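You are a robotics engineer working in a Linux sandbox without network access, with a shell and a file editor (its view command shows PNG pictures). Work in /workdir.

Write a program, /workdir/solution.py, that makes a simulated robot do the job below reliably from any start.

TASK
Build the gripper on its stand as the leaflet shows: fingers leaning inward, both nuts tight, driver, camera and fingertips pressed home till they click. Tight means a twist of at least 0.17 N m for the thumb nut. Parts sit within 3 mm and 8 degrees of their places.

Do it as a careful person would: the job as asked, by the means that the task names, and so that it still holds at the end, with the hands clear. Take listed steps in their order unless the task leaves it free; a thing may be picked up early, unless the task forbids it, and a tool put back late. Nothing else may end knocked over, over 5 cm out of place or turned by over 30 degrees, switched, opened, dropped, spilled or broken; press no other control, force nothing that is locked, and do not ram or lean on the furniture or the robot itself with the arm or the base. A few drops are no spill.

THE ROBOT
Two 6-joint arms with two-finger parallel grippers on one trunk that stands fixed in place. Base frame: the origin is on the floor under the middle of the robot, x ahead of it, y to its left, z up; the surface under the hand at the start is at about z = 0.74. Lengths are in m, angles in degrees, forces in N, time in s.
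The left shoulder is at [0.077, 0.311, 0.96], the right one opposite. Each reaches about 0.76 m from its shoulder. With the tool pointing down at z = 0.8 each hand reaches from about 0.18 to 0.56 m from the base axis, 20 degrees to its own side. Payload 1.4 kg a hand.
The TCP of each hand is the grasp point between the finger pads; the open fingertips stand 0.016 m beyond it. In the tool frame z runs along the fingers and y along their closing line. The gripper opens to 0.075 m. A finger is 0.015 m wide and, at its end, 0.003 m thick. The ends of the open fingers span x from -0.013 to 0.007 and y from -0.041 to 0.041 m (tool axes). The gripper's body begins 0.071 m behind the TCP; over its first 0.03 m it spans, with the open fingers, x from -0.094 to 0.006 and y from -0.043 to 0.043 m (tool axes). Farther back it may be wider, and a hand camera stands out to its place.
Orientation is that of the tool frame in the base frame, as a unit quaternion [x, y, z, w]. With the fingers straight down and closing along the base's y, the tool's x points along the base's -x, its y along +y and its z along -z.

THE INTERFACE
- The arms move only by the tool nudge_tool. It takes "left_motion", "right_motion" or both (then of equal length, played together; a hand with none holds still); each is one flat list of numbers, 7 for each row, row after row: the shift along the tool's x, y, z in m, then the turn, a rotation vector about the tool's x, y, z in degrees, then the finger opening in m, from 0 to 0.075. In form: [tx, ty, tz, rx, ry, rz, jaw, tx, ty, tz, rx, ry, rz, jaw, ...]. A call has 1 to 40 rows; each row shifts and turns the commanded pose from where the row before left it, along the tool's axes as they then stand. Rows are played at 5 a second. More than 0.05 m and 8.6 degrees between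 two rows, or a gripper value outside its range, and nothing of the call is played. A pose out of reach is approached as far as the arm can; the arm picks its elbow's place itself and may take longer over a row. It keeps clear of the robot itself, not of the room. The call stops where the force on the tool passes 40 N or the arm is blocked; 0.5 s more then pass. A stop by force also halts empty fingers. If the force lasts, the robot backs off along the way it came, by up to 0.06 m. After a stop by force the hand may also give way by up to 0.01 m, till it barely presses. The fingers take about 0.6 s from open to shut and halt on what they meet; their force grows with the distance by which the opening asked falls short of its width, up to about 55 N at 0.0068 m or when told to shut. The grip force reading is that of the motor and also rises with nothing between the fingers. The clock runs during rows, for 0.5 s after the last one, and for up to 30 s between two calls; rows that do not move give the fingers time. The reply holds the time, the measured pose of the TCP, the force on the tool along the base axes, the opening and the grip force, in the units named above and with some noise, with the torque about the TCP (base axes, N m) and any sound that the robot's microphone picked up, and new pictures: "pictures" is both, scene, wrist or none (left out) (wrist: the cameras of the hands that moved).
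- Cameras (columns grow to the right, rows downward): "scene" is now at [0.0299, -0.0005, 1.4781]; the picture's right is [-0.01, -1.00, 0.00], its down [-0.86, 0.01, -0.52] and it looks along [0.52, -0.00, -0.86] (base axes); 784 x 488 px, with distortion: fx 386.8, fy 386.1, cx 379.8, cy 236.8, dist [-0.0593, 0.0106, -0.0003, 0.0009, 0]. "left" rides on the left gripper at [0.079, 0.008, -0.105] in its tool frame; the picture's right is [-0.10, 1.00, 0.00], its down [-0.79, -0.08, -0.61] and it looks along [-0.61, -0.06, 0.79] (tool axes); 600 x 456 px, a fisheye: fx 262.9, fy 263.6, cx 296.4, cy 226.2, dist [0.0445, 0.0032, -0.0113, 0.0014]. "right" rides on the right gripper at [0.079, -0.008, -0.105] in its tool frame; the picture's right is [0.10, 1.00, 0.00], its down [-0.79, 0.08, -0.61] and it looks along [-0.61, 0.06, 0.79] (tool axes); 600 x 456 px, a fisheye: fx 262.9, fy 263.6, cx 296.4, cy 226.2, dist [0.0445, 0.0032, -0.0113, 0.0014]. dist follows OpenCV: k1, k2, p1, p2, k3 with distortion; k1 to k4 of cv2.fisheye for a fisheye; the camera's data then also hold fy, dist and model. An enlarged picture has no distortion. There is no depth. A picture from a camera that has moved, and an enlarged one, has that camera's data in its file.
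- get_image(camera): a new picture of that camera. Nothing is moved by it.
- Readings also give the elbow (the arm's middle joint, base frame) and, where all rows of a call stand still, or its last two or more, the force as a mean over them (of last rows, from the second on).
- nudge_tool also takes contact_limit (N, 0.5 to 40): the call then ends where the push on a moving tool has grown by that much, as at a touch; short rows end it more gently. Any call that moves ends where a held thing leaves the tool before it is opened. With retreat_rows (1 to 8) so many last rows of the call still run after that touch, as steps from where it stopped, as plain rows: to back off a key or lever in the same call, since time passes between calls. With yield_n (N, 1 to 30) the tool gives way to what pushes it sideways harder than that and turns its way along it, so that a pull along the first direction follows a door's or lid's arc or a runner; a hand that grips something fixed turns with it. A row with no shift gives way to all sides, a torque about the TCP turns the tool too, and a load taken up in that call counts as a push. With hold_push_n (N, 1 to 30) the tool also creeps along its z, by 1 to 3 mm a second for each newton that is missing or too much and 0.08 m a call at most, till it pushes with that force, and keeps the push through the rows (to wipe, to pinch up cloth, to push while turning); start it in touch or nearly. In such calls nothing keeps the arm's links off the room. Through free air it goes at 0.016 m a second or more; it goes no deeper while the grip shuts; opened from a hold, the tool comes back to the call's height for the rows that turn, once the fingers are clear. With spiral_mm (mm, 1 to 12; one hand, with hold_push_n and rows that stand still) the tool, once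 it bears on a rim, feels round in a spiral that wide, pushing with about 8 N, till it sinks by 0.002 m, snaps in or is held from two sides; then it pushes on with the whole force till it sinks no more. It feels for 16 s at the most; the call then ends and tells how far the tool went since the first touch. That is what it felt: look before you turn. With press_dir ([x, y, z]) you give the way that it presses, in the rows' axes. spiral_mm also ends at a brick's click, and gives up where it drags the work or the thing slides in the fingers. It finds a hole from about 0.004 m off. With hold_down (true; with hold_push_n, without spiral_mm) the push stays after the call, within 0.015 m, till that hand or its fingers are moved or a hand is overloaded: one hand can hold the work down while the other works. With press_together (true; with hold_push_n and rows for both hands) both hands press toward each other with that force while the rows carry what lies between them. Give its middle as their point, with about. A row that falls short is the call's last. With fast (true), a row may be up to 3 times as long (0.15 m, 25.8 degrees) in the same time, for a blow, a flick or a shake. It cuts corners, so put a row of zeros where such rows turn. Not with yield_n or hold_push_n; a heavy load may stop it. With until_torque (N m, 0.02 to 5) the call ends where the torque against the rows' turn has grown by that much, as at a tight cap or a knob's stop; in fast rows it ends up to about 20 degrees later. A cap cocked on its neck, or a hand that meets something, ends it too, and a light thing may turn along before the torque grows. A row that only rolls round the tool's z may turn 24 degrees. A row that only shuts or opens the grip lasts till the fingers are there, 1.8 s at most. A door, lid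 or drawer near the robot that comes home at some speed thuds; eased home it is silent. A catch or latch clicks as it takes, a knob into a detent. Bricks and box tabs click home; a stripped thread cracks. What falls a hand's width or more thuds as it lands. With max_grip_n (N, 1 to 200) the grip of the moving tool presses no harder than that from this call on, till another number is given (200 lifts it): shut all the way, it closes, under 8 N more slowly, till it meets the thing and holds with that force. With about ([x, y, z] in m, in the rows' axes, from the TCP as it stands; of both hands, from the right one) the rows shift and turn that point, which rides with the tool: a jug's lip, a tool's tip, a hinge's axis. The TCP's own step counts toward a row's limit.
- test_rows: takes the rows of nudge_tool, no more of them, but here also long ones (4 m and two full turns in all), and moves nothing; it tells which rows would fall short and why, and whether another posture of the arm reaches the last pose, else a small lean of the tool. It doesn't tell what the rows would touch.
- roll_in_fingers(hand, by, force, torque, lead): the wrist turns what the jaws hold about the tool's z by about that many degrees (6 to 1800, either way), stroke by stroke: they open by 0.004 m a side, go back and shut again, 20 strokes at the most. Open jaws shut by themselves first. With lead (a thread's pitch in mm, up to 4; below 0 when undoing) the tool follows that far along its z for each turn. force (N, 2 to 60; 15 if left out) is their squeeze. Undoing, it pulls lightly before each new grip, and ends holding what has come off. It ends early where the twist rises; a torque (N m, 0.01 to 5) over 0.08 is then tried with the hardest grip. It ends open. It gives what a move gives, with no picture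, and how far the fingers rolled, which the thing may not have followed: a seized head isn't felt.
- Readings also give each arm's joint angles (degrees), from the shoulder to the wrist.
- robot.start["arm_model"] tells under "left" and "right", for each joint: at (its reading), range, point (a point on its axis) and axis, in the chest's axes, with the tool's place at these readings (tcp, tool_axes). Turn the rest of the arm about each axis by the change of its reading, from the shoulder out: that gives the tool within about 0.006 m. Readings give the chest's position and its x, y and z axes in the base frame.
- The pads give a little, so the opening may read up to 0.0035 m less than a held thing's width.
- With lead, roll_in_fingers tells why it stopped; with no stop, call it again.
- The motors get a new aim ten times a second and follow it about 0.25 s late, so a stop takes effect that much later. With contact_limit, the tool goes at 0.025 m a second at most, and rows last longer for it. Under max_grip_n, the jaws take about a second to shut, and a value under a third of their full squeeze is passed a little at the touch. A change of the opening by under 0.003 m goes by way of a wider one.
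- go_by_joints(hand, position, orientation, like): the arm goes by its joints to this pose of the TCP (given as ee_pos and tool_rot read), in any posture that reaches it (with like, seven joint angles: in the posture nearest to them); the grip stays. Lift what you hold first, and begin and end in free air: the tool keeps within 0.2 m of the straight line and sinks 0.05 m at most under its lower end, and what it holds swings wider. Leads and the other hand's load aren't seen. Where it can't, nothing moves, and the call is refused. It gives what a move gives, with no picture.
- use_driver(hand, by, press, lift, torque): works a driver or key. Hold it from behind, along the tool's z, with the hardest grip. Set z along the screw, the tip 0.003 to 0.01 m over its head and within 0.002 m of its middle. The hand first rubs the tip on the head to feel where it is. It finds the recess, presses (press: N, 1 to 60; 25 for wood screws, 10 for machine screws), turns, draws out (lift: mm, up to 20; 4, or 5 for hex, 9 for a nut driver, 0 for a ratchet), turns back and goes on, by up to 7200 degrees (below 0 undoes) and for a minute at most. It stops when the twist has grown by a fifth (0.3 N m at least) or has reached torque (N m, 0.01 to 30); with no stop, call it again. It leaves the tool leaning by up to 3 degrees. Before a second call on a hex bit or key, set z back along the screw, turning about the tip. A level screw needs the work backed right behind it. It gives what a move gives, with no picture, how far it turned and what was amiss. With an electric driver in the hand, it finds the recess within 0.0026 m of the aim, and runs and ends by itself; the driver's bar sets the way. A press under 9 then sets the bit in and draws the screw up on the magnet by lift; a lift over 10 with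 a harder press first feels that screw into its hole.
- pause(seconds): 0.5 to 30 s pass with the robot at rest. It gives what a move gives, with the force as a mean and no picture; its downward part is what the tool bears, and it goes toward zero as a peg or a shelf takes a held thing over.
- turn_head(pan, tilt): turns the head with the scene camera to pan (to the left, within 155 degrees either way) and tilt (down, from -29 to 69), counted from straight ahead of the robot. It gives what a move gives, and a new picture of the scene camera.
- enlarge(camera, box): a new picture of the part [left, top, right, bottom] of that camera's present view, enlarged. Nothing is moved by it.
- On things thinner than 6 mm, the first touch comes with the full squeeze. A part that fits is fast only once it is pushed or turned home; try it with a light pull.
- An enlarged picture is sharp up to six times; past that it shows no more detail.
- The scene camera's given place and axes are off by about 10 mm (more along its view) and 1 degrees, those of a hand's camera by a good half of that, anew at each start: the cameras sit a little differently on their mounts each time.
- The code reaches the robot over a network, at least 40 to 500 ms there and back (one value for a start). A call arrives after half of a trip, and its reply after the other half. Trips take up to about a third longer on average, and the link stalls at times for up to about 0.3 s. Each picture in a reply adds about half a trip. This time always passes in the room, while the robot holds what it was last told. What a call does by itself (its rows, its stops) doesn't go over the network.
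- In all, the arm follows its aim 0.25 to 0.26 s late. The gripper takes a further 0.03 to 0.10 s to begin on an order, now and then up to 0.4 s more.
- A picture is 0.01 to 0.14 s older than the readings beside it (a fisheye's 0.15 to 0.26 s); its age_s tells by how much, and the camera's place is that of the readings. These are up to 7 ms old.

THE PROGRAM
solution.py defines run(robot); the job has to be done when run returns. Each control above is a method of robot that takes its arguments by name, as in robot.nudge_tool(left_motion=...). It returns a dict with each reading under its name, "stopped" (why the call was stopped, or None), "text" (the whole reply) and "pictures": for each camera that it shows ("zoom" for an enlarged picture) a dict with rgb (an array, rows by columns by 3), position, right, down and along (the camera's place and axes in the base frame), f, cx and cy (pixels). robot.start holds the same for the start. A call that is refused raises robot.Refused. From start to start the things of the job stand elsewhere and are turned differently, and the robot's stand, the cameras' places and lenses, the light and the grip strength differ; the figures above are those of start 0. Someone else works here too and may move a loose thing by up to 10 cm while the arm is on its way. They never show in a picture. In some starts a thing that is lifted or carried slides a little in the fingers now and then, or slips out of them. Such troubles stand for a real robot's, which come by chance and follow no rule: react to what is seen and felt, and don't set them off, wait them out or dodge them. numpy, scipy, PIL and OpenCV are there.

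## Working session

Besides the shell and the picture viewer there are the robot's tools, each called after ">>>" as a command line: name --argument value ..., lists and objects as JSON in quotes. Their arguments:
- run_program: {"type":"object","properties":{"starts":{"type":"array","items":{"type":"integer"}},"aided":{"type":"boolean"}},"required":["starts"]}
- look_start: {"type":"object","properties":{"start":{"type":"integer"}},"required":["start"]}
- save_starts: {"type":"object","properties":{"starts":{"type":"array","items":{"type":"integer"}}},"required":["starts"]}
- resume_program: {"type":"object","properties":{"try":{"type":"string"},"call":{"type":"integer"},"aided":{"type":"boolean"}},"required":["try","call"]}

Start 0 reads:
time: 0.0
left_ee_pos: [0.2651, 0.4588, 1.0021]
left_tool_rot: [-0.005, 1.0, 0.004, 0.0]
left_ft_force: [0.9, 0.8, -1.1]
left_wrist_torque: [0.0, 0.02, 0.02]
left_width: 0.0749
left_gripper_force: 0.1
left_joint angles: [-32.4, 5.1, 0.0, 94.2, 80.5, 90.3, -31.8]
left_elbow: [0.0967, 0.3231, 1.223]
right_ee_pos: [0.3035, -0.1399, 1.0031]
right_tool_rot: [-0.004, 1.0, 0.004, 0.002]
right_ft_force: [-0.6, -0.9, -0.2]
right_wrist_torque: [0.01, 0.01, 0.02]
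right_width: 0.0749
right_gripper_force: 0.0
right_joint angles: [29.0, 12.4, 0.0, 85.5, 81.7, 89.7, 28.5]
right_elbow: [0.1271, -0.2629, 1.2178]
chest position: [0.0, -0.0001, 0.9601]
chest axes: [[1.0, 0.0004, 0.0], [-0.0004, 1.0, 0.0], [0.0, 0.0, 1.0]]
head pan, tilt: [-0.4, 58.8]
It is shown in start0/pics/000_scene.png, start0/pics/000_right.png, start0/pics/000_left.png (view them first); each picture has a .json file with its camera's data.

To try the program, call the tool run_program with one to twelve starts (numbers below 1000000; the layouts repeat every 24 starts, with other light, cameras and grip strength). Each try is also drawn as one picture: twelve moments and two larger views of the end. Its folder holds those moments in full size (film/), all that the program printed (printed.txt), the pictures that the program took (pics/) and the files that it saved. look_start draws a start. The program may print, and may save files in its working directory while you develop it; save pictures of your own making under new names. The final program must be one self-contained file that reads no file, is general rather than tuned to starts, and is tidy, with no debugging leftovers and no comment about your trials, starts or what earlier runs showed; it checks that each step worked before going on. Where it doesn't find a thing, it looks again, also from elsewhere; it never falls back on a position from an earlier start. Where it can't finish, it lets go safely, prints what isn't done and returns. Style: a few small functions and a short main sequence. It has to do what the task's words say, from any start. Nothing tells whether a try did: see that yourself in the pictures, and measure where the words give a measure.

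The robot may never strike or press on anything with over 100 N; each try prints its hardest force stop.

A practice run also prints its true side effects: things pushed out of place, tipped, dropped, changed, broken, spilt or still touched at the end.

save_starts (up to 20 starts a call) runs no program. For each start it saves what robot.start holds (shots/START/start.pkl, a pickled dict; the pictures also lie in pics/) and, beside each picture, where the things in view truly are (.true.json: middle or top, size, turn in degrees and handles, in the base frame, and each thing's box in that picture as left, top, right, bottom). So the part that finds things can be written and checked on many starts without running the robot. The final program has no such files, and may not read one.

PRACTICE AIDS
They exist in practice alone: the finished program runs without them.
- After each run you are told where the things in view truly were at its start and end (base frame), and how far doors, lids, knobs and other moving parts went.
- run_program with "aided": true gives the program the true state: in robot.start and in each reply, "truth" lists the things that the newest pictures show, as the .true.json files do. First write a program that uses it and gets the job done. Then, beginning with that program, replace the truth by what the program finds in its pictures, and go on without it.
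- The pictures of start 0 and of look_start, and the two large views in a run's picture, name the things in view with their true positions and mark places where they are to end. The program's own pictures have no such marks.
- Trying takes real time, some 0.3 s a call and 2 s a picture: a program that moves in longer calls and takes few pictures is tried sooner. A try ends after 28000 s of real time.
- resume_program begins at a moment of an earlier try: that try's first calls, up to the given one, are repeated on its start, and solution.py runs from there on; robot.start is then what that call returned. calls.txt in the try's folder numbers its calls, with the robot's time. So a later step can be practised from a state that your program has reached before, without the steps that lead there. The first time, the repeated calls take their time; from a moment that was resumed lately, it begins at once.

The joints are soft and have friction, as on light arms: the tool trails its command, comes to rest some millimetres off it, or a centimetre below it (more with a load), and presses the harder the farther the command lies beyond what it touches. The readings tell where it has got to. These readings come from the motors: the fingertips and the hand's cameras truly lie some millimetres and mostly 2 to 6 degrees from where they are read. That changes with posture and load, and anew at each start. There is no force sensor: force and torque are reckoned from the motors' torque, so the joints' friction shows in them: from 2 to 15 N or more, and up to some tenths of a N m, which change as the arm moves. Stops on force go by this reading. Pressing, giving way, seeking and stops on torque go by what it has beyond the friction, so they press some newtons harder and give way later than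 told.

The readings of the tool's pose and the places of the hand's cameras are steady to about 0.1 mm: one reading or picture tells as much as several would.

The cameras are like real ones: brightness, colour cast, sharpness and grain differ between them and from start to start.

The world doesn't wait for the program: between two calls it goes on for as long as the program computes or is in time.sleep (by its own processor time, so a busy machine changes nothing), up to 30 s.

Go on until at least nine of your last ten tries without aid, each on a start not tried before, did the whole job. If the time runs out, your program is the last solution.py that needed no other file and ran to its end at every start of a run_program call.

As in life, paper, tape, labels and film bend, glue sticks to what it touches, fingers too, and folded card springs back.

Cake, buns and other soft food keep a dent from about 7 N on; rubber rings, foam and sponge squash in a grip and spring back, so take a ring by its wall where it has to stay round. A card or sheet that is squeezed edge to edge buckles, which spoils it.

```bash
cd /workdir && ls -laR . | head -50 && cat start0/pics/*.json; nproc; python3 -c "import cv2, scipy, numpy; print(cv2.__version__, scipy.__version__, numpy.__version__)"
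```

```text
.:
total 16
drwxr-xr-x  4 agent agent 4096 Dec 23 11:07 .
drwxr-xr-x 22 root  root  4096 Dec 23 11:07 ..
drwxr-xr-x  2 agent agent 4096 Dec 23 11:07 pics
drwxr-xr-x  3 agent agent 4096 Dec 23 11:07 start0

./pics:
total 8
drwxr-xr-x 2 agent agent 4096 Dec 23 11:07 .
drwxr-xr-x 4 agent agent 4096 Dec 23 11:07 ..

./start0:
total 12
drwxr-xr-x 3 agent agent 4096 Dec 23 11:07 .
drwxr-xr-x 4 agent agent 4096 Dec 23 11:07 ..
drwxr-xr-x 2 agent agent 4096 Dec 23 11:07 pics

./start0/pics:
total 1344
drwxr-xr-x 2 agent agent   4096 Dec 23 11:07 .
drwxr-xr-x 3 agent agent   4096 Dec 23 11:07 ..
-rw-r--r-- 1 agent agent    275 Jan  1  1970 000_left.json
-rw-r--r-- 1 agent agent 345848 Jan  1  1970 000_left.png
-rw-r--r-- 1 agent agent    272 Jan  1  1970 000_right.json
-rw-r--r-- 1 agent agent 413940 Jan  1  1970 000_right.png
-rw-r--r-- 1 agent agent    276 Jan  1  1970 000_scene.json
-rw-r--r-- 1 agent agent 588457 Jan  1  1970 000_scene.png
{"position": [0.1864, 0.4637, 1.1072], "right": [0.0872, 0.9962, 0.0064], "down": [0.7874, -0.0728, 0.6121], "along": [0.6102, -0.0484, -0.7907], "f": 262.9, "cx": 296.4, "cy": 226.2, "fy": 263.6, "dist": [0.0445, 0.0032, -0.0113, 0.0014], "model": "fisheye", "age_s": 0.179}{"position": [0.224, -0.149, 1.1081], "right": [-0.1066, 0.9942, 0.0076], "down": [0.784, 0.0794, 0.6157], "along": [0.6116, 0.0717, -0.7879], "f": 262.9, "cx": 296.4, "cy": 226.2, "fy": 263.6, "dist": [0.0445, 0.0032, -0.0113, 0.0014], "model": "fisheye", "age_s": 0.171}{"position": [0.0299, -0.0005, 1.4781], "right": [-0.0074, -1.0, 0.0], "down": [-0.8551, 0.0063, -0.5184], "along": [0.5184, -0.0038, -0.8551], "f": 386.8, "cx": 379.8, "cy": 236.8, "fy": 386.1, "dist": [-0.0593, 0.0106, -0.0003, 0.0009, 0], "model": "radial", "age_s": 0.038}2
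4.12.0 1.16.1 2.3.5
```

View /workdir/start0/pics/000_scene.png

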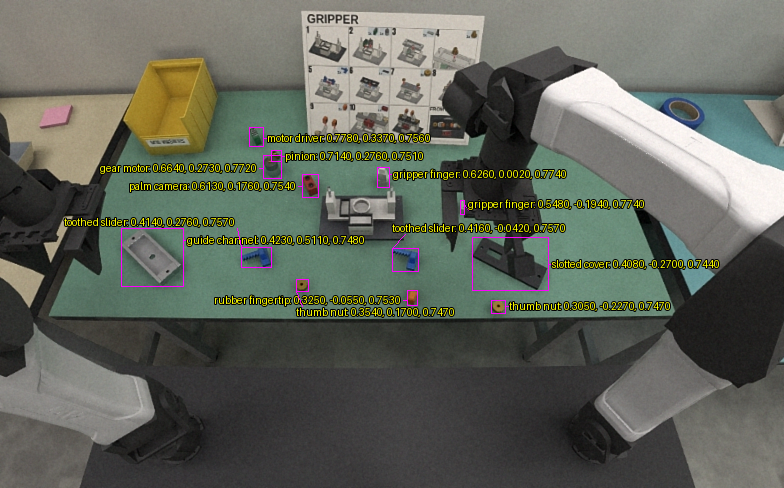

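View /workdir/start0/pics/000_right.png

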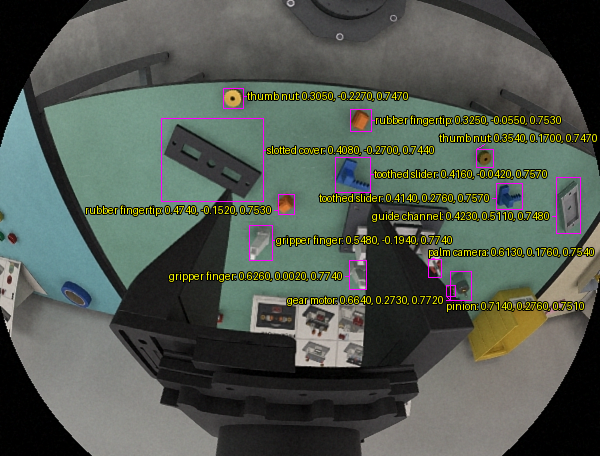

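View /workdir/start0/pics/000_left.png

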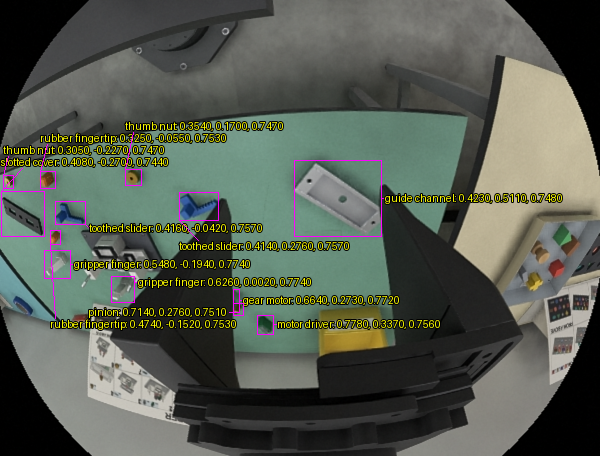

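>>> save_starts --starts '[0,1,2,3,4,5,6,7,8,9,10,11,12,13,14,15,16,17,18,19]'

```text
shots/0: start.pkl, pics/000_scene.true.json, pics/000_right.true.json, pics/000_left.true.json
shots/1: start.pkl, pics/000_scene.true.json, pics/000_right.true.json, pics/000_left.true.json
shots/2: start.pkl, pics/000_scene.true.json, pics/000_right.true.json, pics/000_left.true.json
shots/3: start.pkl, pics/000_scene.true.json, pics/000_right.true.json, pics/000_left.true.json
shots/4: start.pkl, pics/000_scene.true.json, pics/000_right.true.json, pics/000_left.true.json
shots/5: start.pkl, pics/000_scene.true.json, pics/000_right.true.json, pics/000_left.true.json
shots/6: start.pkl, pics/000_scene.true.json, pics/000_right.true.json, pics/000_left.true.json
shots/7: start.pkl, pics/000_scene.true.json, pics/000_right.true.json, pics/000_left.true.json
shots/8: start.pkl, pics/000_scene.true.json, pics/000_right.true.json, pics/000_left.true.json
shots/9: start.pkl, pics/000_scene.true.json, pics/000_right.true.json, pics/000_left.true.json
shots/10: start.pkl, pics/000_scene.true.json, pics/000_right.true.json, pics/000_left.true.json
shots/11: start.pkl, pics/000_scene.true.json, pics/000_right.true.json, pics/000_left.true.json
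shots/12: start.pkl, pics/000_scene.true.json, pics/000_right.true.json, pics/000_left.true.json
shots/13: start.pkl, pics/000_scene.true.json, pics/000_right.true.json, pics/000_left.true.json
shots/14: start.pkl, pics/000_scene.true.json, pics/000_right.true.json, pics/000_left.true.json
shots/15: start.pkl, pics/000_scene.true.json, pics/000_right.true.json, pics/000_left.true.json
shots/16: start.pkl, pics/000_scene.true.json, pics/000_right.true.json, pics/000_left.true.json
shots/17: start.pkl, pics/000_scene.true.json, pics/000_right.true.json, pics/000_left.true.json
shots/18: start.pkl, pics/000_scene.true.json, pics/000_right.true.json, pics/000_left.true.json
shots/19: start.pkl, pics/000_scene.true.json, pics/000_right.true.json, pics/000_left.true.json
```

>>> save_starts --starts '[20,21,22,23]'

```text
shots/20: start.pkl, pics/000_scene.true.json, pics/000_right.true.json, pics/000_left.true.json
shots/21: start.pkl, pics/000_scene.true.json, pics/000_right.true.json, pics/000_left.true.json
shots/22: start.pkl, pics/000_scene.true.json, pics/000_right.true.json, pics/000_left.true.json
shots/23: start.pkl, pics/000_scene.true.json, pics/000_right.true.json, pics/000_left.true.json
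```

```bash
cd /workdir && ls shots/0 shots/0/pics; cat shots/0/pics/000_scene.true.json; echo; python3 -c "
import pickle
d=pickle.load(open('shots/0/start.pkl','rb'))
for k,v in d.items():
    if k=='pictures':
        for c,p in v.items(): print(c,{a:(b if a!='rgb' else b.shape) for a,b in p.items()})
    else: print(k,':',v)
"; free -g; pip list 2>/dev/null; which gcc g++ cc clang
```

```text
shots/0:
pics
start.pkl

shots/0/pics:
000_left.json
000_left.png
000_left.true.json
000_right.json
000_right.png
000_right.true.json
000_scene.json
000_scene.png
000_scene.true.json
{"time_s": 0.0, "things": [{"name": "gear motor", "centre": [0.664, 0.273, 0.772], "size": [0.032, 0.032, 0.064], "yaw": 158.0, "tilt": 0, "foot_top_z": [0.74, 0.804], "box": [263, 155, 281, 178]}, {"name": "guide channel", "centre": [0.423, 0.511, 0.748], "size": [0.15, 0.056, 0.016], "yaw": -128.0, "tilt": 0, "foot_top_z": [0.74, 0.756], "box": [121, 228, 183, 286]}, {"name": "pinion", "centre": [0.714, 0.276, 0.751], "size": [0.023, 0.024, 0.022], "yaw": 86.0, "tilt": 0, "foot_top_z": [0.74, 0.762], "box": [271, 150, 281, 161]}, {"name": "slotted cover", "centre": [0.408, -0.27, 0.744], "size": [0.15, 0.056, 0.008], "yaw": -122.0, "tilt": 0, "foot_top_z": [0.74, 0.748], "box": [472, 237, 548, 290]}, {"name": "toothed slider", "centre": [0.416, -0.042, 0.757], "size": [0.056, 0.041, 0.035], "yaw": -105.0, "tilt": 0, "foot_top_z": [0.74, 0.775], "box": [392, 248, 418, 271]}, {"name": "gripper finger", "centre": [0.626, 0.002, 0.774], "size": [0.03, 0.026, 0.068], "yaw": -11.0, "tilt": 0, "foot_top_z": [0.74, 0.807], "box": [377, 167, 389, 187]}, {"name": "toothed slider", "centre": [0.414, 0.276, 0.757], "size": [0.056, 0.041, 0.035], "yaw": -69.0, "tilt": 0, "foot_top_z": [0.74, 0.775], "box": [241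, 247, 271, 267]}, {"name": "gripper finger", "centre": [0.548, -0.194, 0.774], "size": [0.03, 0.026, 0.068], "yaw": 81.0, "tilt": 0, "foot_top_z": [0.74, 0.807], "box": [460, 200, 464, 214]}, {"name": "motor driver", "centre": [0.778, 0.337, 0.756], "size": [0.016, 0.04, 0.033], "yaw": -62.0, "tilt": 0, "foot_top_z": [0.74, 0.773], "box": [249, 127, 263, 146]}, {"name": "thumb nut", "centre": [0.305, -0.227, 0.747], "size": [0.024, 0.024, 0.014], "yaw": -98.0, "tilt": 0, "foot_top_z": [0.74, 0.754], "box": [491, 300, 505, 313]}, {"name": "rubber fingertip", "centre": [0.325, -0.055, 0.753], "size": [0.015, 0.021, 0.026], "yaw": -108.0, "tilt": 0, "foot_top_z": [0.74, 0.766], "box": [407, 290, 417, 305]}, {"name": "thumb nut", "centre": [0.354, 0.17, 0.747], "size": [0.024, 0.024, 0.014], "yaw": 103.0, "tilt": 0, "foot_top_z": [0.74, 0.754], "box": [296, 279, 308, 291]}, {"name": "rubber fingertip", "centre": [0.474, -0.152, 0.753], "size": [0.015, 0.021, 0.026], "yaw": -136.0, "tilt": 0, "foot_top_z": [0.74, 0.766]}, {"name": "palm camera", "centre": [0.613, 0.176, 0.754], "size": [0.044, 0.022, 0.029], "yaw": 26.0, "tilt": 0, "foot_top_z": [0.74, 0.769], "box": [302, 174, 318, 197]}]}
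stopped : None
text : time: 0.0
left_ee_pos: [0.2651, 0.4588, 1.0021]
left_tool_rot: [-0.005, 1.0, 0.004, 0.0]
left_ft_force: [0.9, 0.8, -1.1]
left_wrist_torque: [0.0, 0.02, 0.02]
left_width: 0.0749
left_gripper_force: 0.1
left_joint angles: [-32.4, 5.1, 0.0, 94.2, 80.5, 90.3, -31.8]
left_elbow: [0.0967, 0.3231, 1.223]
right_ee_pos: [0.3035, -0.1399, 1.0031]
right_tool_rot: [-0.004, 1.0, 0.004, 0.002]
right_ft_force: [-0.6, -0.9, -0.2]
right_wrist_torque: [0.01, 0.01, 0.02]
right_width: 0.0749
right_gripper_force: 0.0
right_joint angles: [29.0, 12.4, 0.0, 85.5, 81.7, 89.7, 28.5]
right_elbow: [0.1271, -0.2629, 1.2178]
chest position: [0.0, -0.0001, 0.9601]
chest axes: [[1.0, 0.0004, 0.0], [-0.0004, 1.0, 0.0], [0.0, 0.0, 1.0]]
head pan, tilt: [-0.4, 58.8]
time : 0.0
left_ee_pos : [0.2651, 0.4588, 1.0021]
left_tool_rot : [-0.005, 1.0, 0.004, 0.0]
left_ft_force : [0.9, 0.8, -1.1]
left_wrist_torque : [0.0, 0.02, 0.02]
left_width : 0.0749
left_gripper_force : 0.1
left_joint angles : [-32.4, 5.1, 0.0, 94.2, 80.5, 90.3, -31.8]
left_elbow : [0.0967, 0.3231, 1.223]
right_ee_pos : [0.3035, -0.1399, 1.0031]
right_tool_rot : [-0.004, 1.0, 0.004, 0.002]
right_ft_force : [-0.6, -0.9, -0.2]
right_wrist_torque : [0.01, 0.01, 0.02]
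right_width : 0.0749
right_gripper_force : 0.0
right_joint angles : [29.0, 12.4, 0.0, 85.5, 81.7, 89.7, 28.5]
right_elbow : [0.1271, -0.2629, 1.2178]
chest position : [0.0, -0.0001, 0.9601]
chest axes : [[1.0, 0.0004, 0.0], [-0.0004, 1.0, 0.0], [0.0, 0.0, 1.0]]
head pan, tilt : [-0.4, 58.8]
scene {'position': array([ 2.9900e-02, -5.0000e-04,  1.4781e+00]), 'right': array([-0.0074, -1.    ,  0.    ]), 'down': array([-0.8551,  0.0063, -0.5184]), 'along': array([ 0.5184, -0.0038, -0.8551]), 'f': 386.8, 'cx': 379.8, 'cy': 236.8, 'fy': 386.1, 'dist': array([-0.0593,  0.0106, -0.0003,  0.0009,  0.    ]), 'model': 'radial', 'age_s': 0.038, 'rgb': (488, 784, 3)}
right {'position': array([ 0.224 , -0.149 ,  1.1081]), 'right': array([-0.1066,  0.9942,  0.0076]), 'down': array([0.784 , 0.0794, 0.6157]), 'along': array([ 0.6116,  0.0717, -0.7879]), 'f': 262.9, 'cx': 296.4, 'cy': 226.2, 'fy': 263.6, 'dist': array([ 0.0445,  0.0032, -0.0113,  0.0014]), 'model': 'fisheye', 'age_s': 0.171, 'rgb': (456, 600, 3)}
left {'position': array([0.1864, 0.4637, 1.1072]), 'right': array([0.0872, 0.9962, 0.0064]), 'down': array([ 0.7874, -0.0728,  0.6121]), 'along': array([ 0.6102, -0.0484, -0.7907]), 'f': 262.9, 'cx': 296.4, 'cy': 226.2, 'fy': 263.6, 'dist': array([ 0.0445,  0.0032, -0.0113,  0.0014]), 'model': 'fisheye', 'age_s': 0.179, 'rgb': (456, 600, 3)}
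arm_model : {'left': {'at': [-32.42, 5.09, 0.0, 94.22, 80.46, 90.31, -31.85], 'range': [[-148.0, 173.0], [-88.0, 118.0], [0.0, 0.0], [2.0, 175.0], [-88.0, 88.0], [2.0, 178.0], [-118.0, 118.0]], 'point': [[0.06, 0.3, -0.0409], [0.0769, 0.3107, 0.0], [0.0769, 0.3107, 0.0], [0.0967, 0.3233, 0.263], [0.3089, 0.4581, 0.2825], [0.3425, 0.4794, 0.2087], [0.3092, 0.4585, 0.1732]], 'axis': [[0.0, 0.0, -1.0], [-0.5361, 0.8442, 0.0], [0.0, 0.0, 0.0], [-0.5361, 0.8442, 0.0], [-0.5361, 0.8442, 0.0], [0.8442, 0.5361, 0.004], [-0.0005, -0.0068, 1.0]], 'slides': [False, False, False, False, False, False, False], 'tcp': [0.2653, 0.4589, 0.0422], 'tool_axes': [[-1.0, -0.01, -0.0005], [-0.01, 0.9999, 0.0068], [0.0005, 0.0068, -1.0]]}, 'right': {'at': [28.98, 12.39, 0.0, 85.49, 81.7, 89.67, 28.46], 'range': [[-148.0, 173.0], [-88.0, 118.0], [0.0, 0.0], [2.0, 175.0], [-88.0, 88.0], [2.0, 178.0], [-118.0, 118.0]], 'point': [[0.06, -0.3, -0.0409], [0.0775, -0.2903, 0.0], [0.0775, -0.2903, 0.0], [0.1271, -0.2628, 0.2578], [0.3466, -0.1413, 0.2837], [0.3816, -0.1219, 0.2099], [0.3472, -0.1407, 0.1744]], 'axis': [[0.0, 0.0, 1.0], [-0.4845, 0.8748, 0.0], [0.0, 0.0, 0.0], [-0.4845, 0.8748, 0.0], [-0.4845, 0.8748, 0.0], [-0.8748, -0.4844, -0.0072], [0.0035, 0.0086, -1.0]], 'slides': [False, False, False, False, False, False, False], 'tcp': [0.3036, -0.14, 0.0432], 'tool_axes': [[-1.0, -0.0091, -0.0036], [-0.0091, 0.9999, 0.0085], [0.0035, 0.0086, -1.0]]}}
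               total        used        free      shared  buff/cache   available
Mem:               3           0           3           0           0           3
Swap:              0           0           0which: no gcc in (/usr/local/sbin:/usr/local/bin:/usr/sbin:/usr/bin:/sbin:/bin)
which: no g++ in (/usr/local/sbin:/usr/local/bin:/usr/sbin:/usr/bin:/sbin:/bin)
which: no cc in (/usr/local/sbin:/usr/local/bin:/usr/sbin:/usr/bin:/sbin:/bin)
which: no clang in (/usr/local/sbin:/usr/local/bin:/usr/sbin:/usr/bin:/sbin:/bin)
```

```bash
cd /workdir && python3 -c "
import pkgutil
print(sorted(m.name for m in pkgutil.iter_modules() if 'site-packages' in str(m.module_finder)))"; python3 --version
cat > solution.py <<'EOF'
import numpy as np
from PIL import Image
def run(robot):
    print(robot.start.get('truth'))
    r=robot.go_by_joints(hand='right',position=[0.25,-0.46,1.0],orientation=[0,1,0,0])
    print(r['text'])
    r=robot.get_image(camera='scene')
    def z(name,box,cam='scene'):
        r=robot.enlarge(camera=cam,box=box)
        p=r['pictures']['zoom']
        print(name,{k:(v if k!='rgb' else v.shape) for k,v in p.items()})
        Image.fromarray(p['rgb']).save(name+'.png')
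    z('leaf',[290,5,490,150])
    for i,(y0,y1) in enumerate([(20,70),(60,108),(98,146)]):
        for j,(x0,x1) in enumerate([(300,395),(388,483)]):
            z(f'leaf{i}{j}',[x0,y0,x1,y1])
    z('stand',[305,170,425,250])
    z('p1',[230,120,330,200])
    z('p2',[110,215,290,300])
    z('p3',[380,230,560,320])
    z('p4',[360,155,490,250])
EOF
```

```text
['OpenGL', 'PIL', 'absl', 'etils', 'fsspec', 'glfw', 'importlib_resources', 'mujoco', 'numpy', 'scipy', 'typing_extensions', 'zipp']
Python 3.13.15
```

>>> run_program --starts '[0]' --aided true

```text
start 0: the program ran to its end; ended at 11 s after 14 calls; force stops 0; side effects: none; picture: runs/003_start0/film.png
truly, at the start (base frame, m): gear motor middle [0.664, 0.273, 0.772], turned 158.0 degrees; guide channel middle [0.423, 0.511, 0.748], turned -128.0 degrees; pinion middle [0.714, 0.276, 0.751], turned 86.0 degrees; slotted cover middle [0.408, -0.27, 0.744], turned -122.0 degrees; toothed slider middle [0.416, -0.042, 0.757], turned -105.0 degrees; gripper finger middle [0.626, 0.002, 0.774], turned -11.0 degrees; toothed slider middle [0.414, 0.276, 0.757], turned -69.0 degrees; gripper finger middle [0.548, -0.194, 0.774], turned 81.0 degrees; motor driver middle [0.778, 0.337, 0.756], turned -62.0 degrees; thumb nut middle [0.305, -0.227, 0.747], turned -98.0 degrees; rubber fingertip middle [0.325, -0.055, 0.753], turned -108.0 degrees; thumb nut middle [0.354, 0.17, 0.747], turned 103.0 degrees; rubber fingertip middle [0.474, -0.152, 0.753], turned -136.0 degrees; palm camera middle [0.613, 0.176, 0.754], turned 26.0 degrees
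truly, at the end (base frame, m): gear motor middle [0.664, 0.273, 0.772], turned 158.0 degrees; guide channel middle [0.423, 0.511, 0.748], turned -128.0 degrees; pinion middle [0.714, 0.276, 0.751], turned 86.0 degrees; slotted cover middle [0.408, -0.27, 0.744], turned -122.0 degrees; toothed slider middle [0.416, -0.042, 0.757], turned -105.0 degrees; gripper finger middle [0.626, 0.002, 0.774], turned -11.0 degrees; toothed slider middle [0.414, 0.276, 0.757], turned -69.0 degrees; gripper finger middle [0.548, -0.194, 0.774], turned 81.0 degrees; motor driver middle [0.778, 0.337, 0.756], turned -62.0 degrees; thumb nut middle [0.305, -0.227, 0.747], turned -98.0 degrees; rubber fingertip middle [0.325, -0.055, 0.753], turned -108.0 degrees; thumb nut middle [0.354, 0.17, 0.747], turned 103.0 degrees; rubber fingertip middle [0.474, -0.152, 0.753], turned -136.0 degrees; palm camera middle [0.613, 0.176, 0.754], turned 26.0 degrees
)}
leaf10 {'position': array([ 2.9900e-02, -6.0000e-04,  1.4781e+00]), 'right': array([-0.0078, -1.    ,  0.    ]), 'down': array([-0.8551,  0.0067, -0.5184]), 'along': array([ 0.5184, -0.004 , -0.8551]), 'f': 3145.3, 'cx': 659.1, 'cy': 1502.9, 'age_s': 0.046, 'rgb': (488, 784, 3)}
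leaf11 {'position': array([ 2.9900e-02, -6.0000e-04,  1.4781e+00]), 'right': array([-0.0078, -1.    ,  0.    ]), 'down': array([-0.8551,  0.0067, -0.5184]), 'along': array([ 0.5184, -0.004 , -0.8551]), 'f': 3139.5, 'cx': -66.4, 'cy': 1501.0, 'age_s': 0.026, 'rgb': (488, 784, 3)}
leaf20 {'position': array([ 2.9900e-02, -6.0000e-04,  1.4781e+00]), 'right': array([-0.0078, -1.    ,  0.    ]), 'down': array([-0.8551,  0.0067, -0.5184]), 'along': array([ 0.5184, -0.004 , -0.8551]), 'f': 3160.0, 'cx': 659.2, 'cy': 1190.5, 'age_s': 0.026, 'rgb': (488, 784, 3)}
leaf21 {'position': array([ 2.9900e-02, -6.0000e-04,  1.4781e+00]), 'right': array([-0.0078, -1.    ,  0.    ]), 'down': array([-0.8551,  0.0067, -0.5184]), 'along': array([ 0.5184, -0.004 , -0.8551]), 'f': 3154.2, 'cx': -66.7, 'cy': 1189.2, 'age_s': 0.026, 'rgb': (488, 784, 3)}
stand {'position': array([ 2.9900e-02, -6.0000e-04,  1.4781e+00]), 'right': array([-0.0078, -1.    ,  0.    ]), 'down': array([-0.8551,  0.0067, -0.5184]), 'along': array([ 0.5184, -0.004 , -0.8551]), 'f': 2346.0, 'cx': 482.3, 'cy': 407.7, 'age_s': 0.052, 'rgb': (488, 784, 3)}
p1 {'position': array([ 2.9900e-02, -6.0000e-04,  1.4781e+00]), 'right': array([-0.0078, -1.    ,  0.    ]), 'down': array([-0.8551,  0.0067, -0.5184]), 'along': array([ 0.5184, -0.004 , -0.8551]), 'f': 2307.4, 'cx': 994.6, 'cy': 708.4, 'age_s': 0.055, 'rgb': (488, 784, 3)}
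p2 {'position': array([ 2.9900e-02, -6.0000e-04,  1.4781e+00]), 'right': array([-0.0078, -1.    ,  0.    ]), 'down': array([-0.8551,  0.0067, -0.5184]), 'along': array([ 0.5184, -0.004 , -0.8551]), 'f': 1609.4, 'cx': 1158.9, 'cy': 154.9, 'age_s': 0.041, 'rgb': (488, 784, 3)}
p3 {'position': array([ 2.9900e-02, -6.0000e-04,  1.4781e+00]), 'right': array([-0.0078, -1.    ,  0.    ]), 'down': array([-0.8551,  0.0067, -0.5184]), 'along': array([ 0.5184, -0.004 , -0.8551]), 'f': 1660.8, 'cx': -0.9, 'cy': 77.2, 'age_s': 0.038, 'rgb': (488, 784, 3)}
p4 {'position': array([ 2.9900e-02, -6.0000e-04,  1.4781e+00]), 'right': array([-0.0078, -1.    ,  0.    ]), 'down': array([-0.8551,  0.0067, -0.5184]), 'along': array([ 0.5184, -0.004 , -0.8551]), 'f': 1972.2, 'cx': 159.8, 'cy': 420.6, 'age_s': 0.038, 'rgb': (488, 784, 3)}
```

```bash
cd /workdir && ls -R runs | head -60; cat runs/003_start0/calls.txt; head -c 5000 runs/003_start0/printed.txt
```

```text
runs:
003_start0

runs/003_start0:
calls.txt
film
film.png
leaf.png
leaf00.png
leaf01.png
leaf10.png
leaf11.png
leaf20.png
leaf21.png
p1.png
p2.png
p3.png
p4.png
pics
printed.txt
solution.py
stand.png

runs/003_start0/film:
00_0s.png
01_0s.png
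02_2s.png
03_2s.png
04_2s.png
05_2s.png
06_7s.png
07_7s.png
08_7s.png
09_7s.png
10_11s.png
11_11s.png

runs/003_start0/pics:
000_left.json
000_left.png
000_right.json
000_right.png
000_scene.json
000_scene.png
002_scene.json
002_scene.png
003_zoom.json
003_zoom.png
004_zoom.json
004_zoom.png
005_zoom.json
005_zoom.png
006_zoom.json
006_zoom.png
007_zoom.json
007_zoom.png
008_zoom.json
008_zoom.png
009_zoom.json
009_zoom.png
1 1.6 s go_by_joints
2 2.1 s get_image
3 2.5 s enlarge
4 3.3 s enlarge
5 4.0 s enlarge
6 4.8 s enlarge
7 5.6 s enlarge
8 6.4 s enlarge
9 7.1 s enlarge
10 7.8 s enlarge
11 8.5 s enlarge
12 9.2 s enlarge
13 10.0 s enlarge
14 10.8 s enlarge
[{'name': 'gear motor', 'centre': [0.664, 0.273, 0.772], 'size': [0.032, 0.032, 0.064], 'yaw': 158.0, 'tilt': 0, 'foot_top_z': [0.74, 0.804]}, {'name': 'guide channel', 'centre': [0.423, 0.511, 0.748], 'size': [0.15, 0.056, 0.016], 'yaw': -128.0, 'tilt': 0, 'foot_top_z': [0.74, 0.756]}, {'name': 'pinion', 'centre': [0.714, 0.276, 0.751], 'size': [0.023, 0.024, 0.022], 'yaw': 86.0, 'tilt': 0, 'foot_top_z': [0.74, 0.762]}, {'name': 'slotted cover', 'centre': [0.408, -0.27, 0.744], 'size': [0.15, 0.056, 0.008], 'yaw': -122.0, 'tilt': 0, 'foot_top_z': [0.74, 0.748]}, {'name': 'toothed slider', 'centre': [0.416, -0.042, 0.757], 'size': [0.056, 0.041, 0.035], 'yaw': -105.0, 'tilt': 0, 'foot_top_z': [0.74, 0.775]}, {'name': 'gripper finger', 'centre': [0.626, 0.002, 0.774], 'size': [0.03, 0.026, 0.068], 'yaw': -11.0, 'tilt': 0, 'foot_top_z': [0.74, 0.807]}, {'name': 'toothed slider', 'centre': [0.414, 0.276, 0.757], 'size': [0.056, 0.041, 0.035], 'yaw': -69.0, 'tilt': 0, 'foot_top_z': [0.74, 0.775]}, {'name': 'gripper finger', 'centre': [0.548, -0.194, 0.774], 'size': [0.03, 0.026, 0.068], 'yaw': 81.0, 'tilt': 0, 'foot_top_z':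 [0.74, 0.807]}, {'name': 'motor driver', 'centre': [0.778, 0.337, 0.756], 'size': [0.016, 0.04, 0.033], 'yaw': -62.0, 'tilt': 0, 'foot_top_z': [0.74, 0.773]}, {'name': 'thumb nut', 'centre': [0.305, -0.227, 0.747], 'size': [0.024, 0.024, 0.014], 'yaw': -98.0, 'tilt': 0, 'foot_top_z': [0.74, 0.754]}, {'name': 'rubber fingertip', 'centre': [0.325, -0.055, 0.753], 'size': [0.015, 0.021, 0.026], 'yaw': -108.0, 'tilt': 0, 'foot_top_z': [0.74, 0.766]}, {'name': 'thumb nut', 'centre': [0.354, 0.17, 0.747], 'size': [0.024, 0.024, 0.014], 'yaw': 103.0, 'tilt': 0, 'foot_top_z': [0.74, 0.754]}, {'name': 'rubber fingertip', 'centre': [0.474, -0.152, 0.753], 'size': [0.015, 0.021, 0.026], 'yaw': -136.0, 'tilt': 0, 'foot_top_z': [0.74, 0.766]}, {'name': 'palm camera', 'centre': [0.613, 0.176, 0.754], 'size': [0.044, 0.022, 0.029], 'yaw': 26.0, 'tilt': 0, 'foot_top_z': [0.74, 0.769]}]
time: 1.6
left_ee_pos: [0.2652, 0.4588, 1.0021]
left_tool_rot: [-0.005, 1.0, 0.004, 0.0]
left_ft_force: [0.2, 0.9, 0.9]
left_wrist_torque: [-0.02, -0.01, 0.01]
left_width: 0.0749
left_gripper_force: 0.0
left_joint angles: [-32.4, 5.1, 0.0, 94.2, 80.5, 90.3, -31.8]
left_elbow: [0.0967, 0.3231, 1.223]
right_ee_pos: [0.2507, -0.4591, 0.9995]
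right_tool_rot: [0.017, 1.0, -0.002, -0.004]
right_ft_force: [4.1, -2.6, 1.4]
right_wrist_torque: [0.01, -0.01, -0.05]
right_width: 0.0749
right_gripper_force: 0.0
right_joint angles: [-34.2, 2.9, 0.0, 97.2, 80.1, 90.3, -32.3]
right_elbow: [0.0878, -0.3191, 1.224]
chest position: [0.0, -0.0001, 0.9601]
chest axes: [[1.0, -0.0001, 0.0], [0.0001, 1.0, 0.0], [0.0, 0.0, 1.0]]
head pan, tilt: [-0.4, 58.8]
leaf {'position': array([ 2.9900e-02, -6.0000e-04,  1.4781e+00]), 'right': array([-0.0078, -1.    ,  0.    ]), 'down': array([-0.8551,  0.0067, -0.5184]), 'along': array([ 0.5184, -0.004 , -0.8551]), 'f': 1252.6, 'cx': 358.6, 'cy': 770.6, 'age_s': 0.023, 'rgb': (488, 784, 3)}
leaf00 {'position': array([ 2.9900e-02, -6.0000e-04,  1.4781e+00]), 'right': array([-0.0078, -1.    ,  0.    ]), 'down': array([-0.8551,  0.0067, -0.5184]), 'along': array([ 0.5184, -0.004 , -0.8551]), 'f': 3127.8, 'cx': 659.8, 'cy': 1823.3, 'age_s': 0.052, 'rgb': (488, 784, 3)}
leaf01 {'position': array([ 2.9900e-02, -6.0000e-04,  1.4781e+00]), 'right': array([-0.0078, -1.    ,  0.    ]), 'down': array([-0.8551,  0.0067, -0.5184]), 'along': array([ 0.5184, -0.004 , -0.8551]), 'f': 3124.9, 'cx': -66.9, 'cy': 1822.6, 'age_s': 0.029, 'rgb': (488, 784, 3)}
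leaf10 {'position': array([ 2.9900e-02, -6.0000e-04,  1.4781e+00]), 'right': array([-0.0078, -1.    ,  0.    ]), 'down': array([-0.8551,  0.0067, -0.5184]), 'along': array([ 0.5184, -0.004 , -0.8551]), 'f': 3145.3, 'cx': 659.1, 'cy': 1502.9, 'age_s': 0.046, 'rgb': (488, 784, 3)}
leaf11 {'position': array([ 2.9900e-02, -6.0000e-04,  1.4781e+00]), 'right': array([-0.0078, -1.    ,  0.    ]), 'down': array([-0.8551,  0.0067, -0.5184]), 'along': array([ 0.5184, -0.004 , -0.8551]), 'f': 3139.5, 'cx': -66.4, 'cy': 1501.0, 'age_s': 0.026, 'rgb': (488, 784, 3)}
leaf20 {'position': array([ 2.9900e-02, -6.0000e-04,  1.4781e+00]), 'right': array([-0.0078, -1.    ,  0.    ]), 'down': array([-0.8551,  0.0067, -0.5184]), 'along': array([ 0.5184, -0.004 , -0.8551]), 'f': 3160.0, 'cx': 659.2, 'cy': 1190.5, 'age_s': 0.026, 'rgb': (488, 784, 3)}
leaf21 {'position': array([ 2.9900e-02, -6.0000e-04,  1.4781e+00]), 'right': array([-0.0078, -1.    ,  0.    ]), 'down': array([-0.8551,  0.0067, -0.5184]), 'along': array([ 0.5184, -0.004 , -0.8551]), 'f': 3154.2, 'cx': -66.7, 'cy': 1189.2, 'age_s': 0.026, 'rgb': (488, 784, 3)}
stand {'position': array([ 2.9900e-02, -6.0000e-04,  1.4781e+00]), 'right': array([-0.0078, -1.    ,  0.    ]), 'down': array([-0.8551,  0.0067, -0.5184]), 'along': array([ 0.5184, -0.004 , -0.8551]), 'f': 2346.0, 'cx': 482.3, 'cy': 407.7, 'age_s': 0.052, 'rgb': (488, 784, 3)}
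```

View /workdir/runs/003_start0/leaf.png

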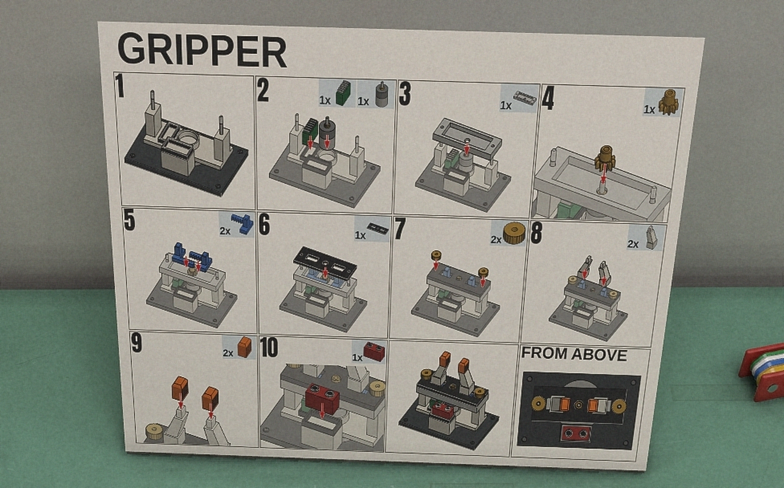

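View /workdir/runs/003_start0/leaf00.png

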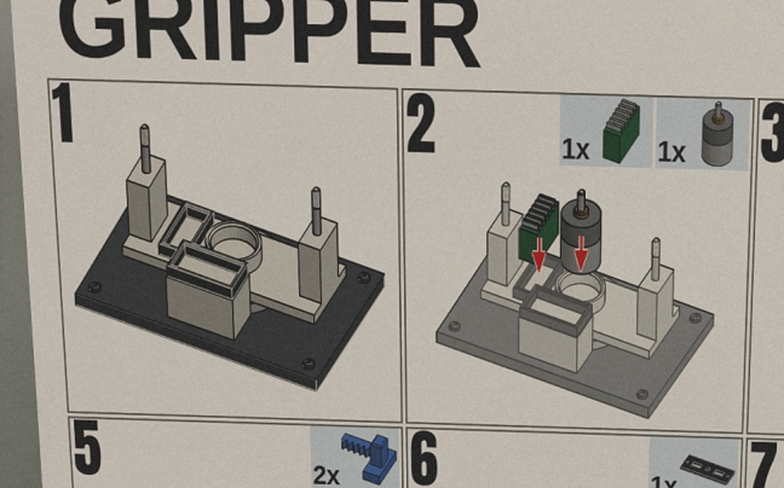

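View /workdir/runs/003_start0/leaf01.png

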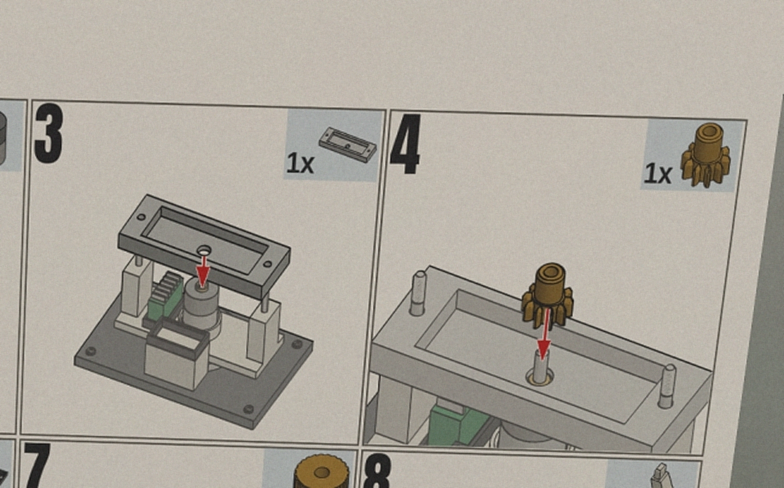

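View /workdir/runs/003_start0/leaf10.png

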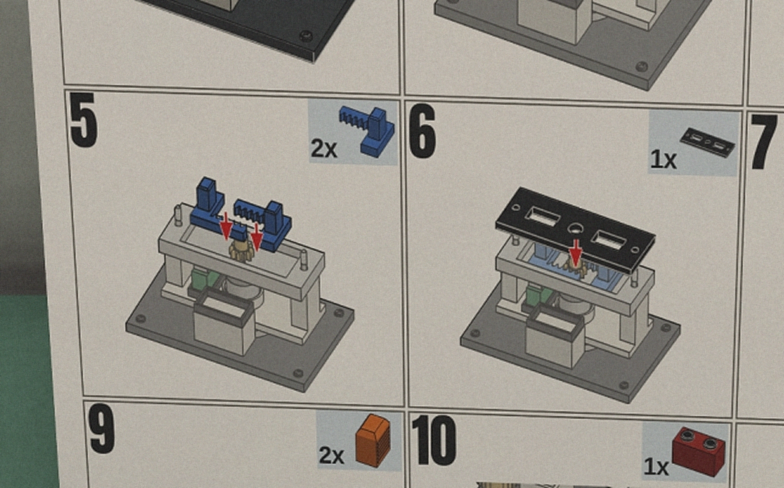

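View /workdir/runs/003_start0/leaf11.png

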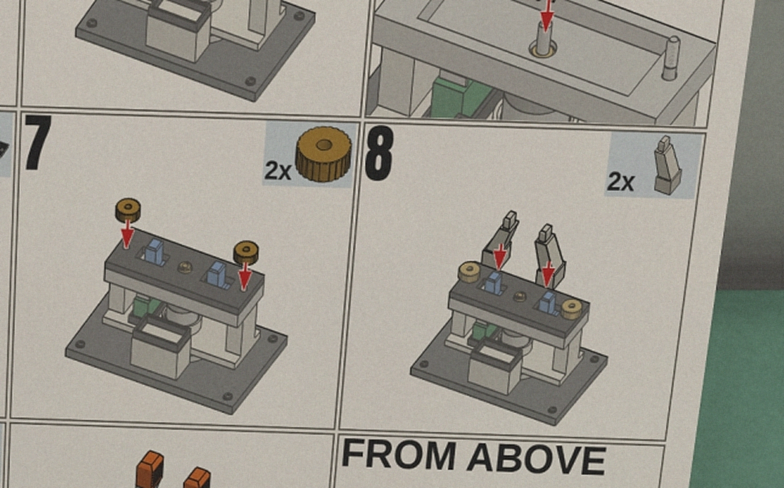

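View /workdir/runs/003_start0/leaf20.png

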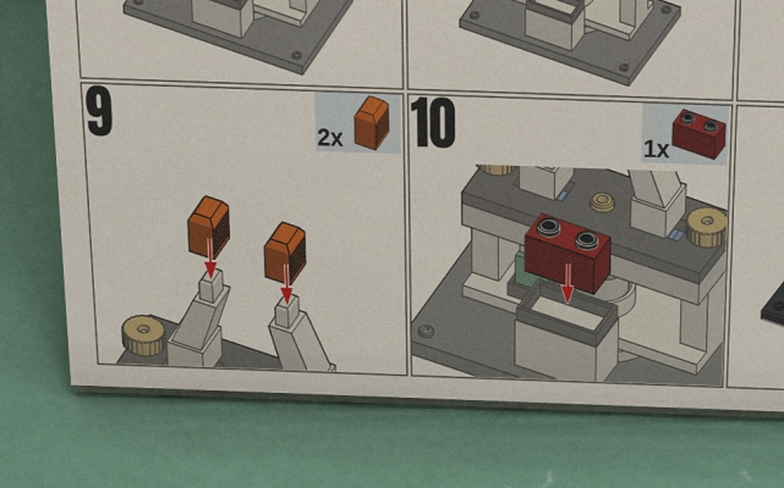

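View /workdir/runs/003_start0/leaf21.png

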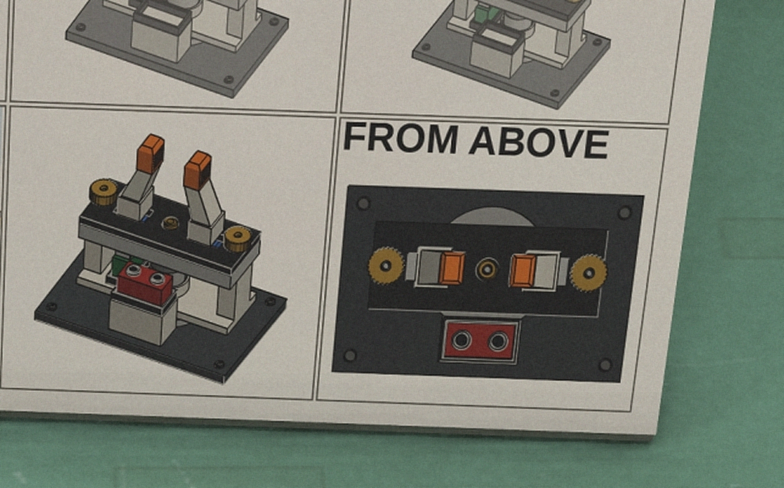

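View /workdir/runs/003_start0/stand.png

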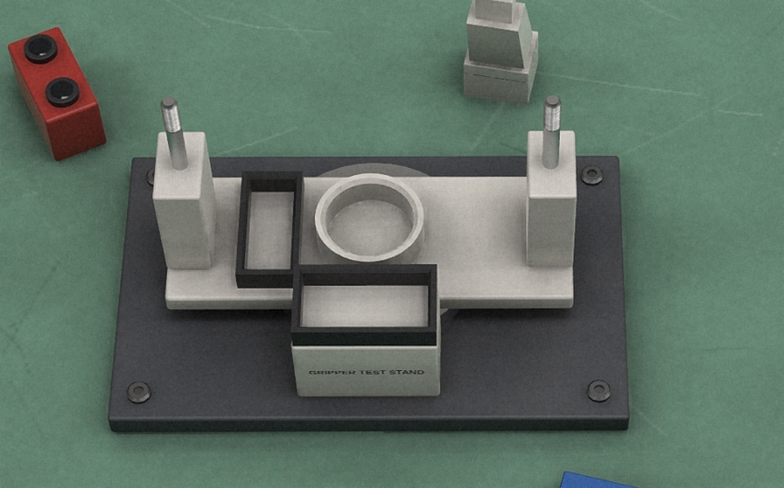

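```bash
cd /workdir && mkdir -p tmp && cat > mont.py <<'EOF'
import sys
from PIL import Image, ImageDraw
def mont(files,out,cols,scale=1.0,crop=None):
    ims=[Image.open(f).convert('RGB') for f in files]
    if crop: ims=[i.crop(crop) for i in ims]
    ims=[i.resize((int(i.width*scale),int(i.height*scale)),Image.LANCZOS) for i in ims]
    w=max(i.width for i in ims);h=max(i.height for i in ims)
    rows=(len(ims)+cols-1)//cols
    M=Image.new('RGB',(w*cols,h*rows))
    d=ImageDraw.Draw(M)
    for k,i in enumerate(ims):
        M.paste(i,((k%cols)*w,(k//cols)*h)); d.text(((k%cols)*w+2,(k//cols)*h+2),files[k][-28:],fill=(255,255,0))
    M.save(out)
if __name__=='__main__':
    mont(sys.argv[4:],sys.argv[1],int(sys.argv[2]),float(sys.argv[3]))
EOF
python3 mont.py tmp/m.png 2 1 runs/003_start0/p[1-4].png
python3 -c "
from mont import mont
mont([f'shots/{i}/pics/000_scene.png' for i in range(12)],'tmp/m2.png',3,0.8,(0,0,784,380))
mont([f'shots/{i}/pics/000_scene.png' for i in range(12,24)],'tmp/m3.png',3,0.8,(0,0,784,380))"
```

```text
(no output)
```

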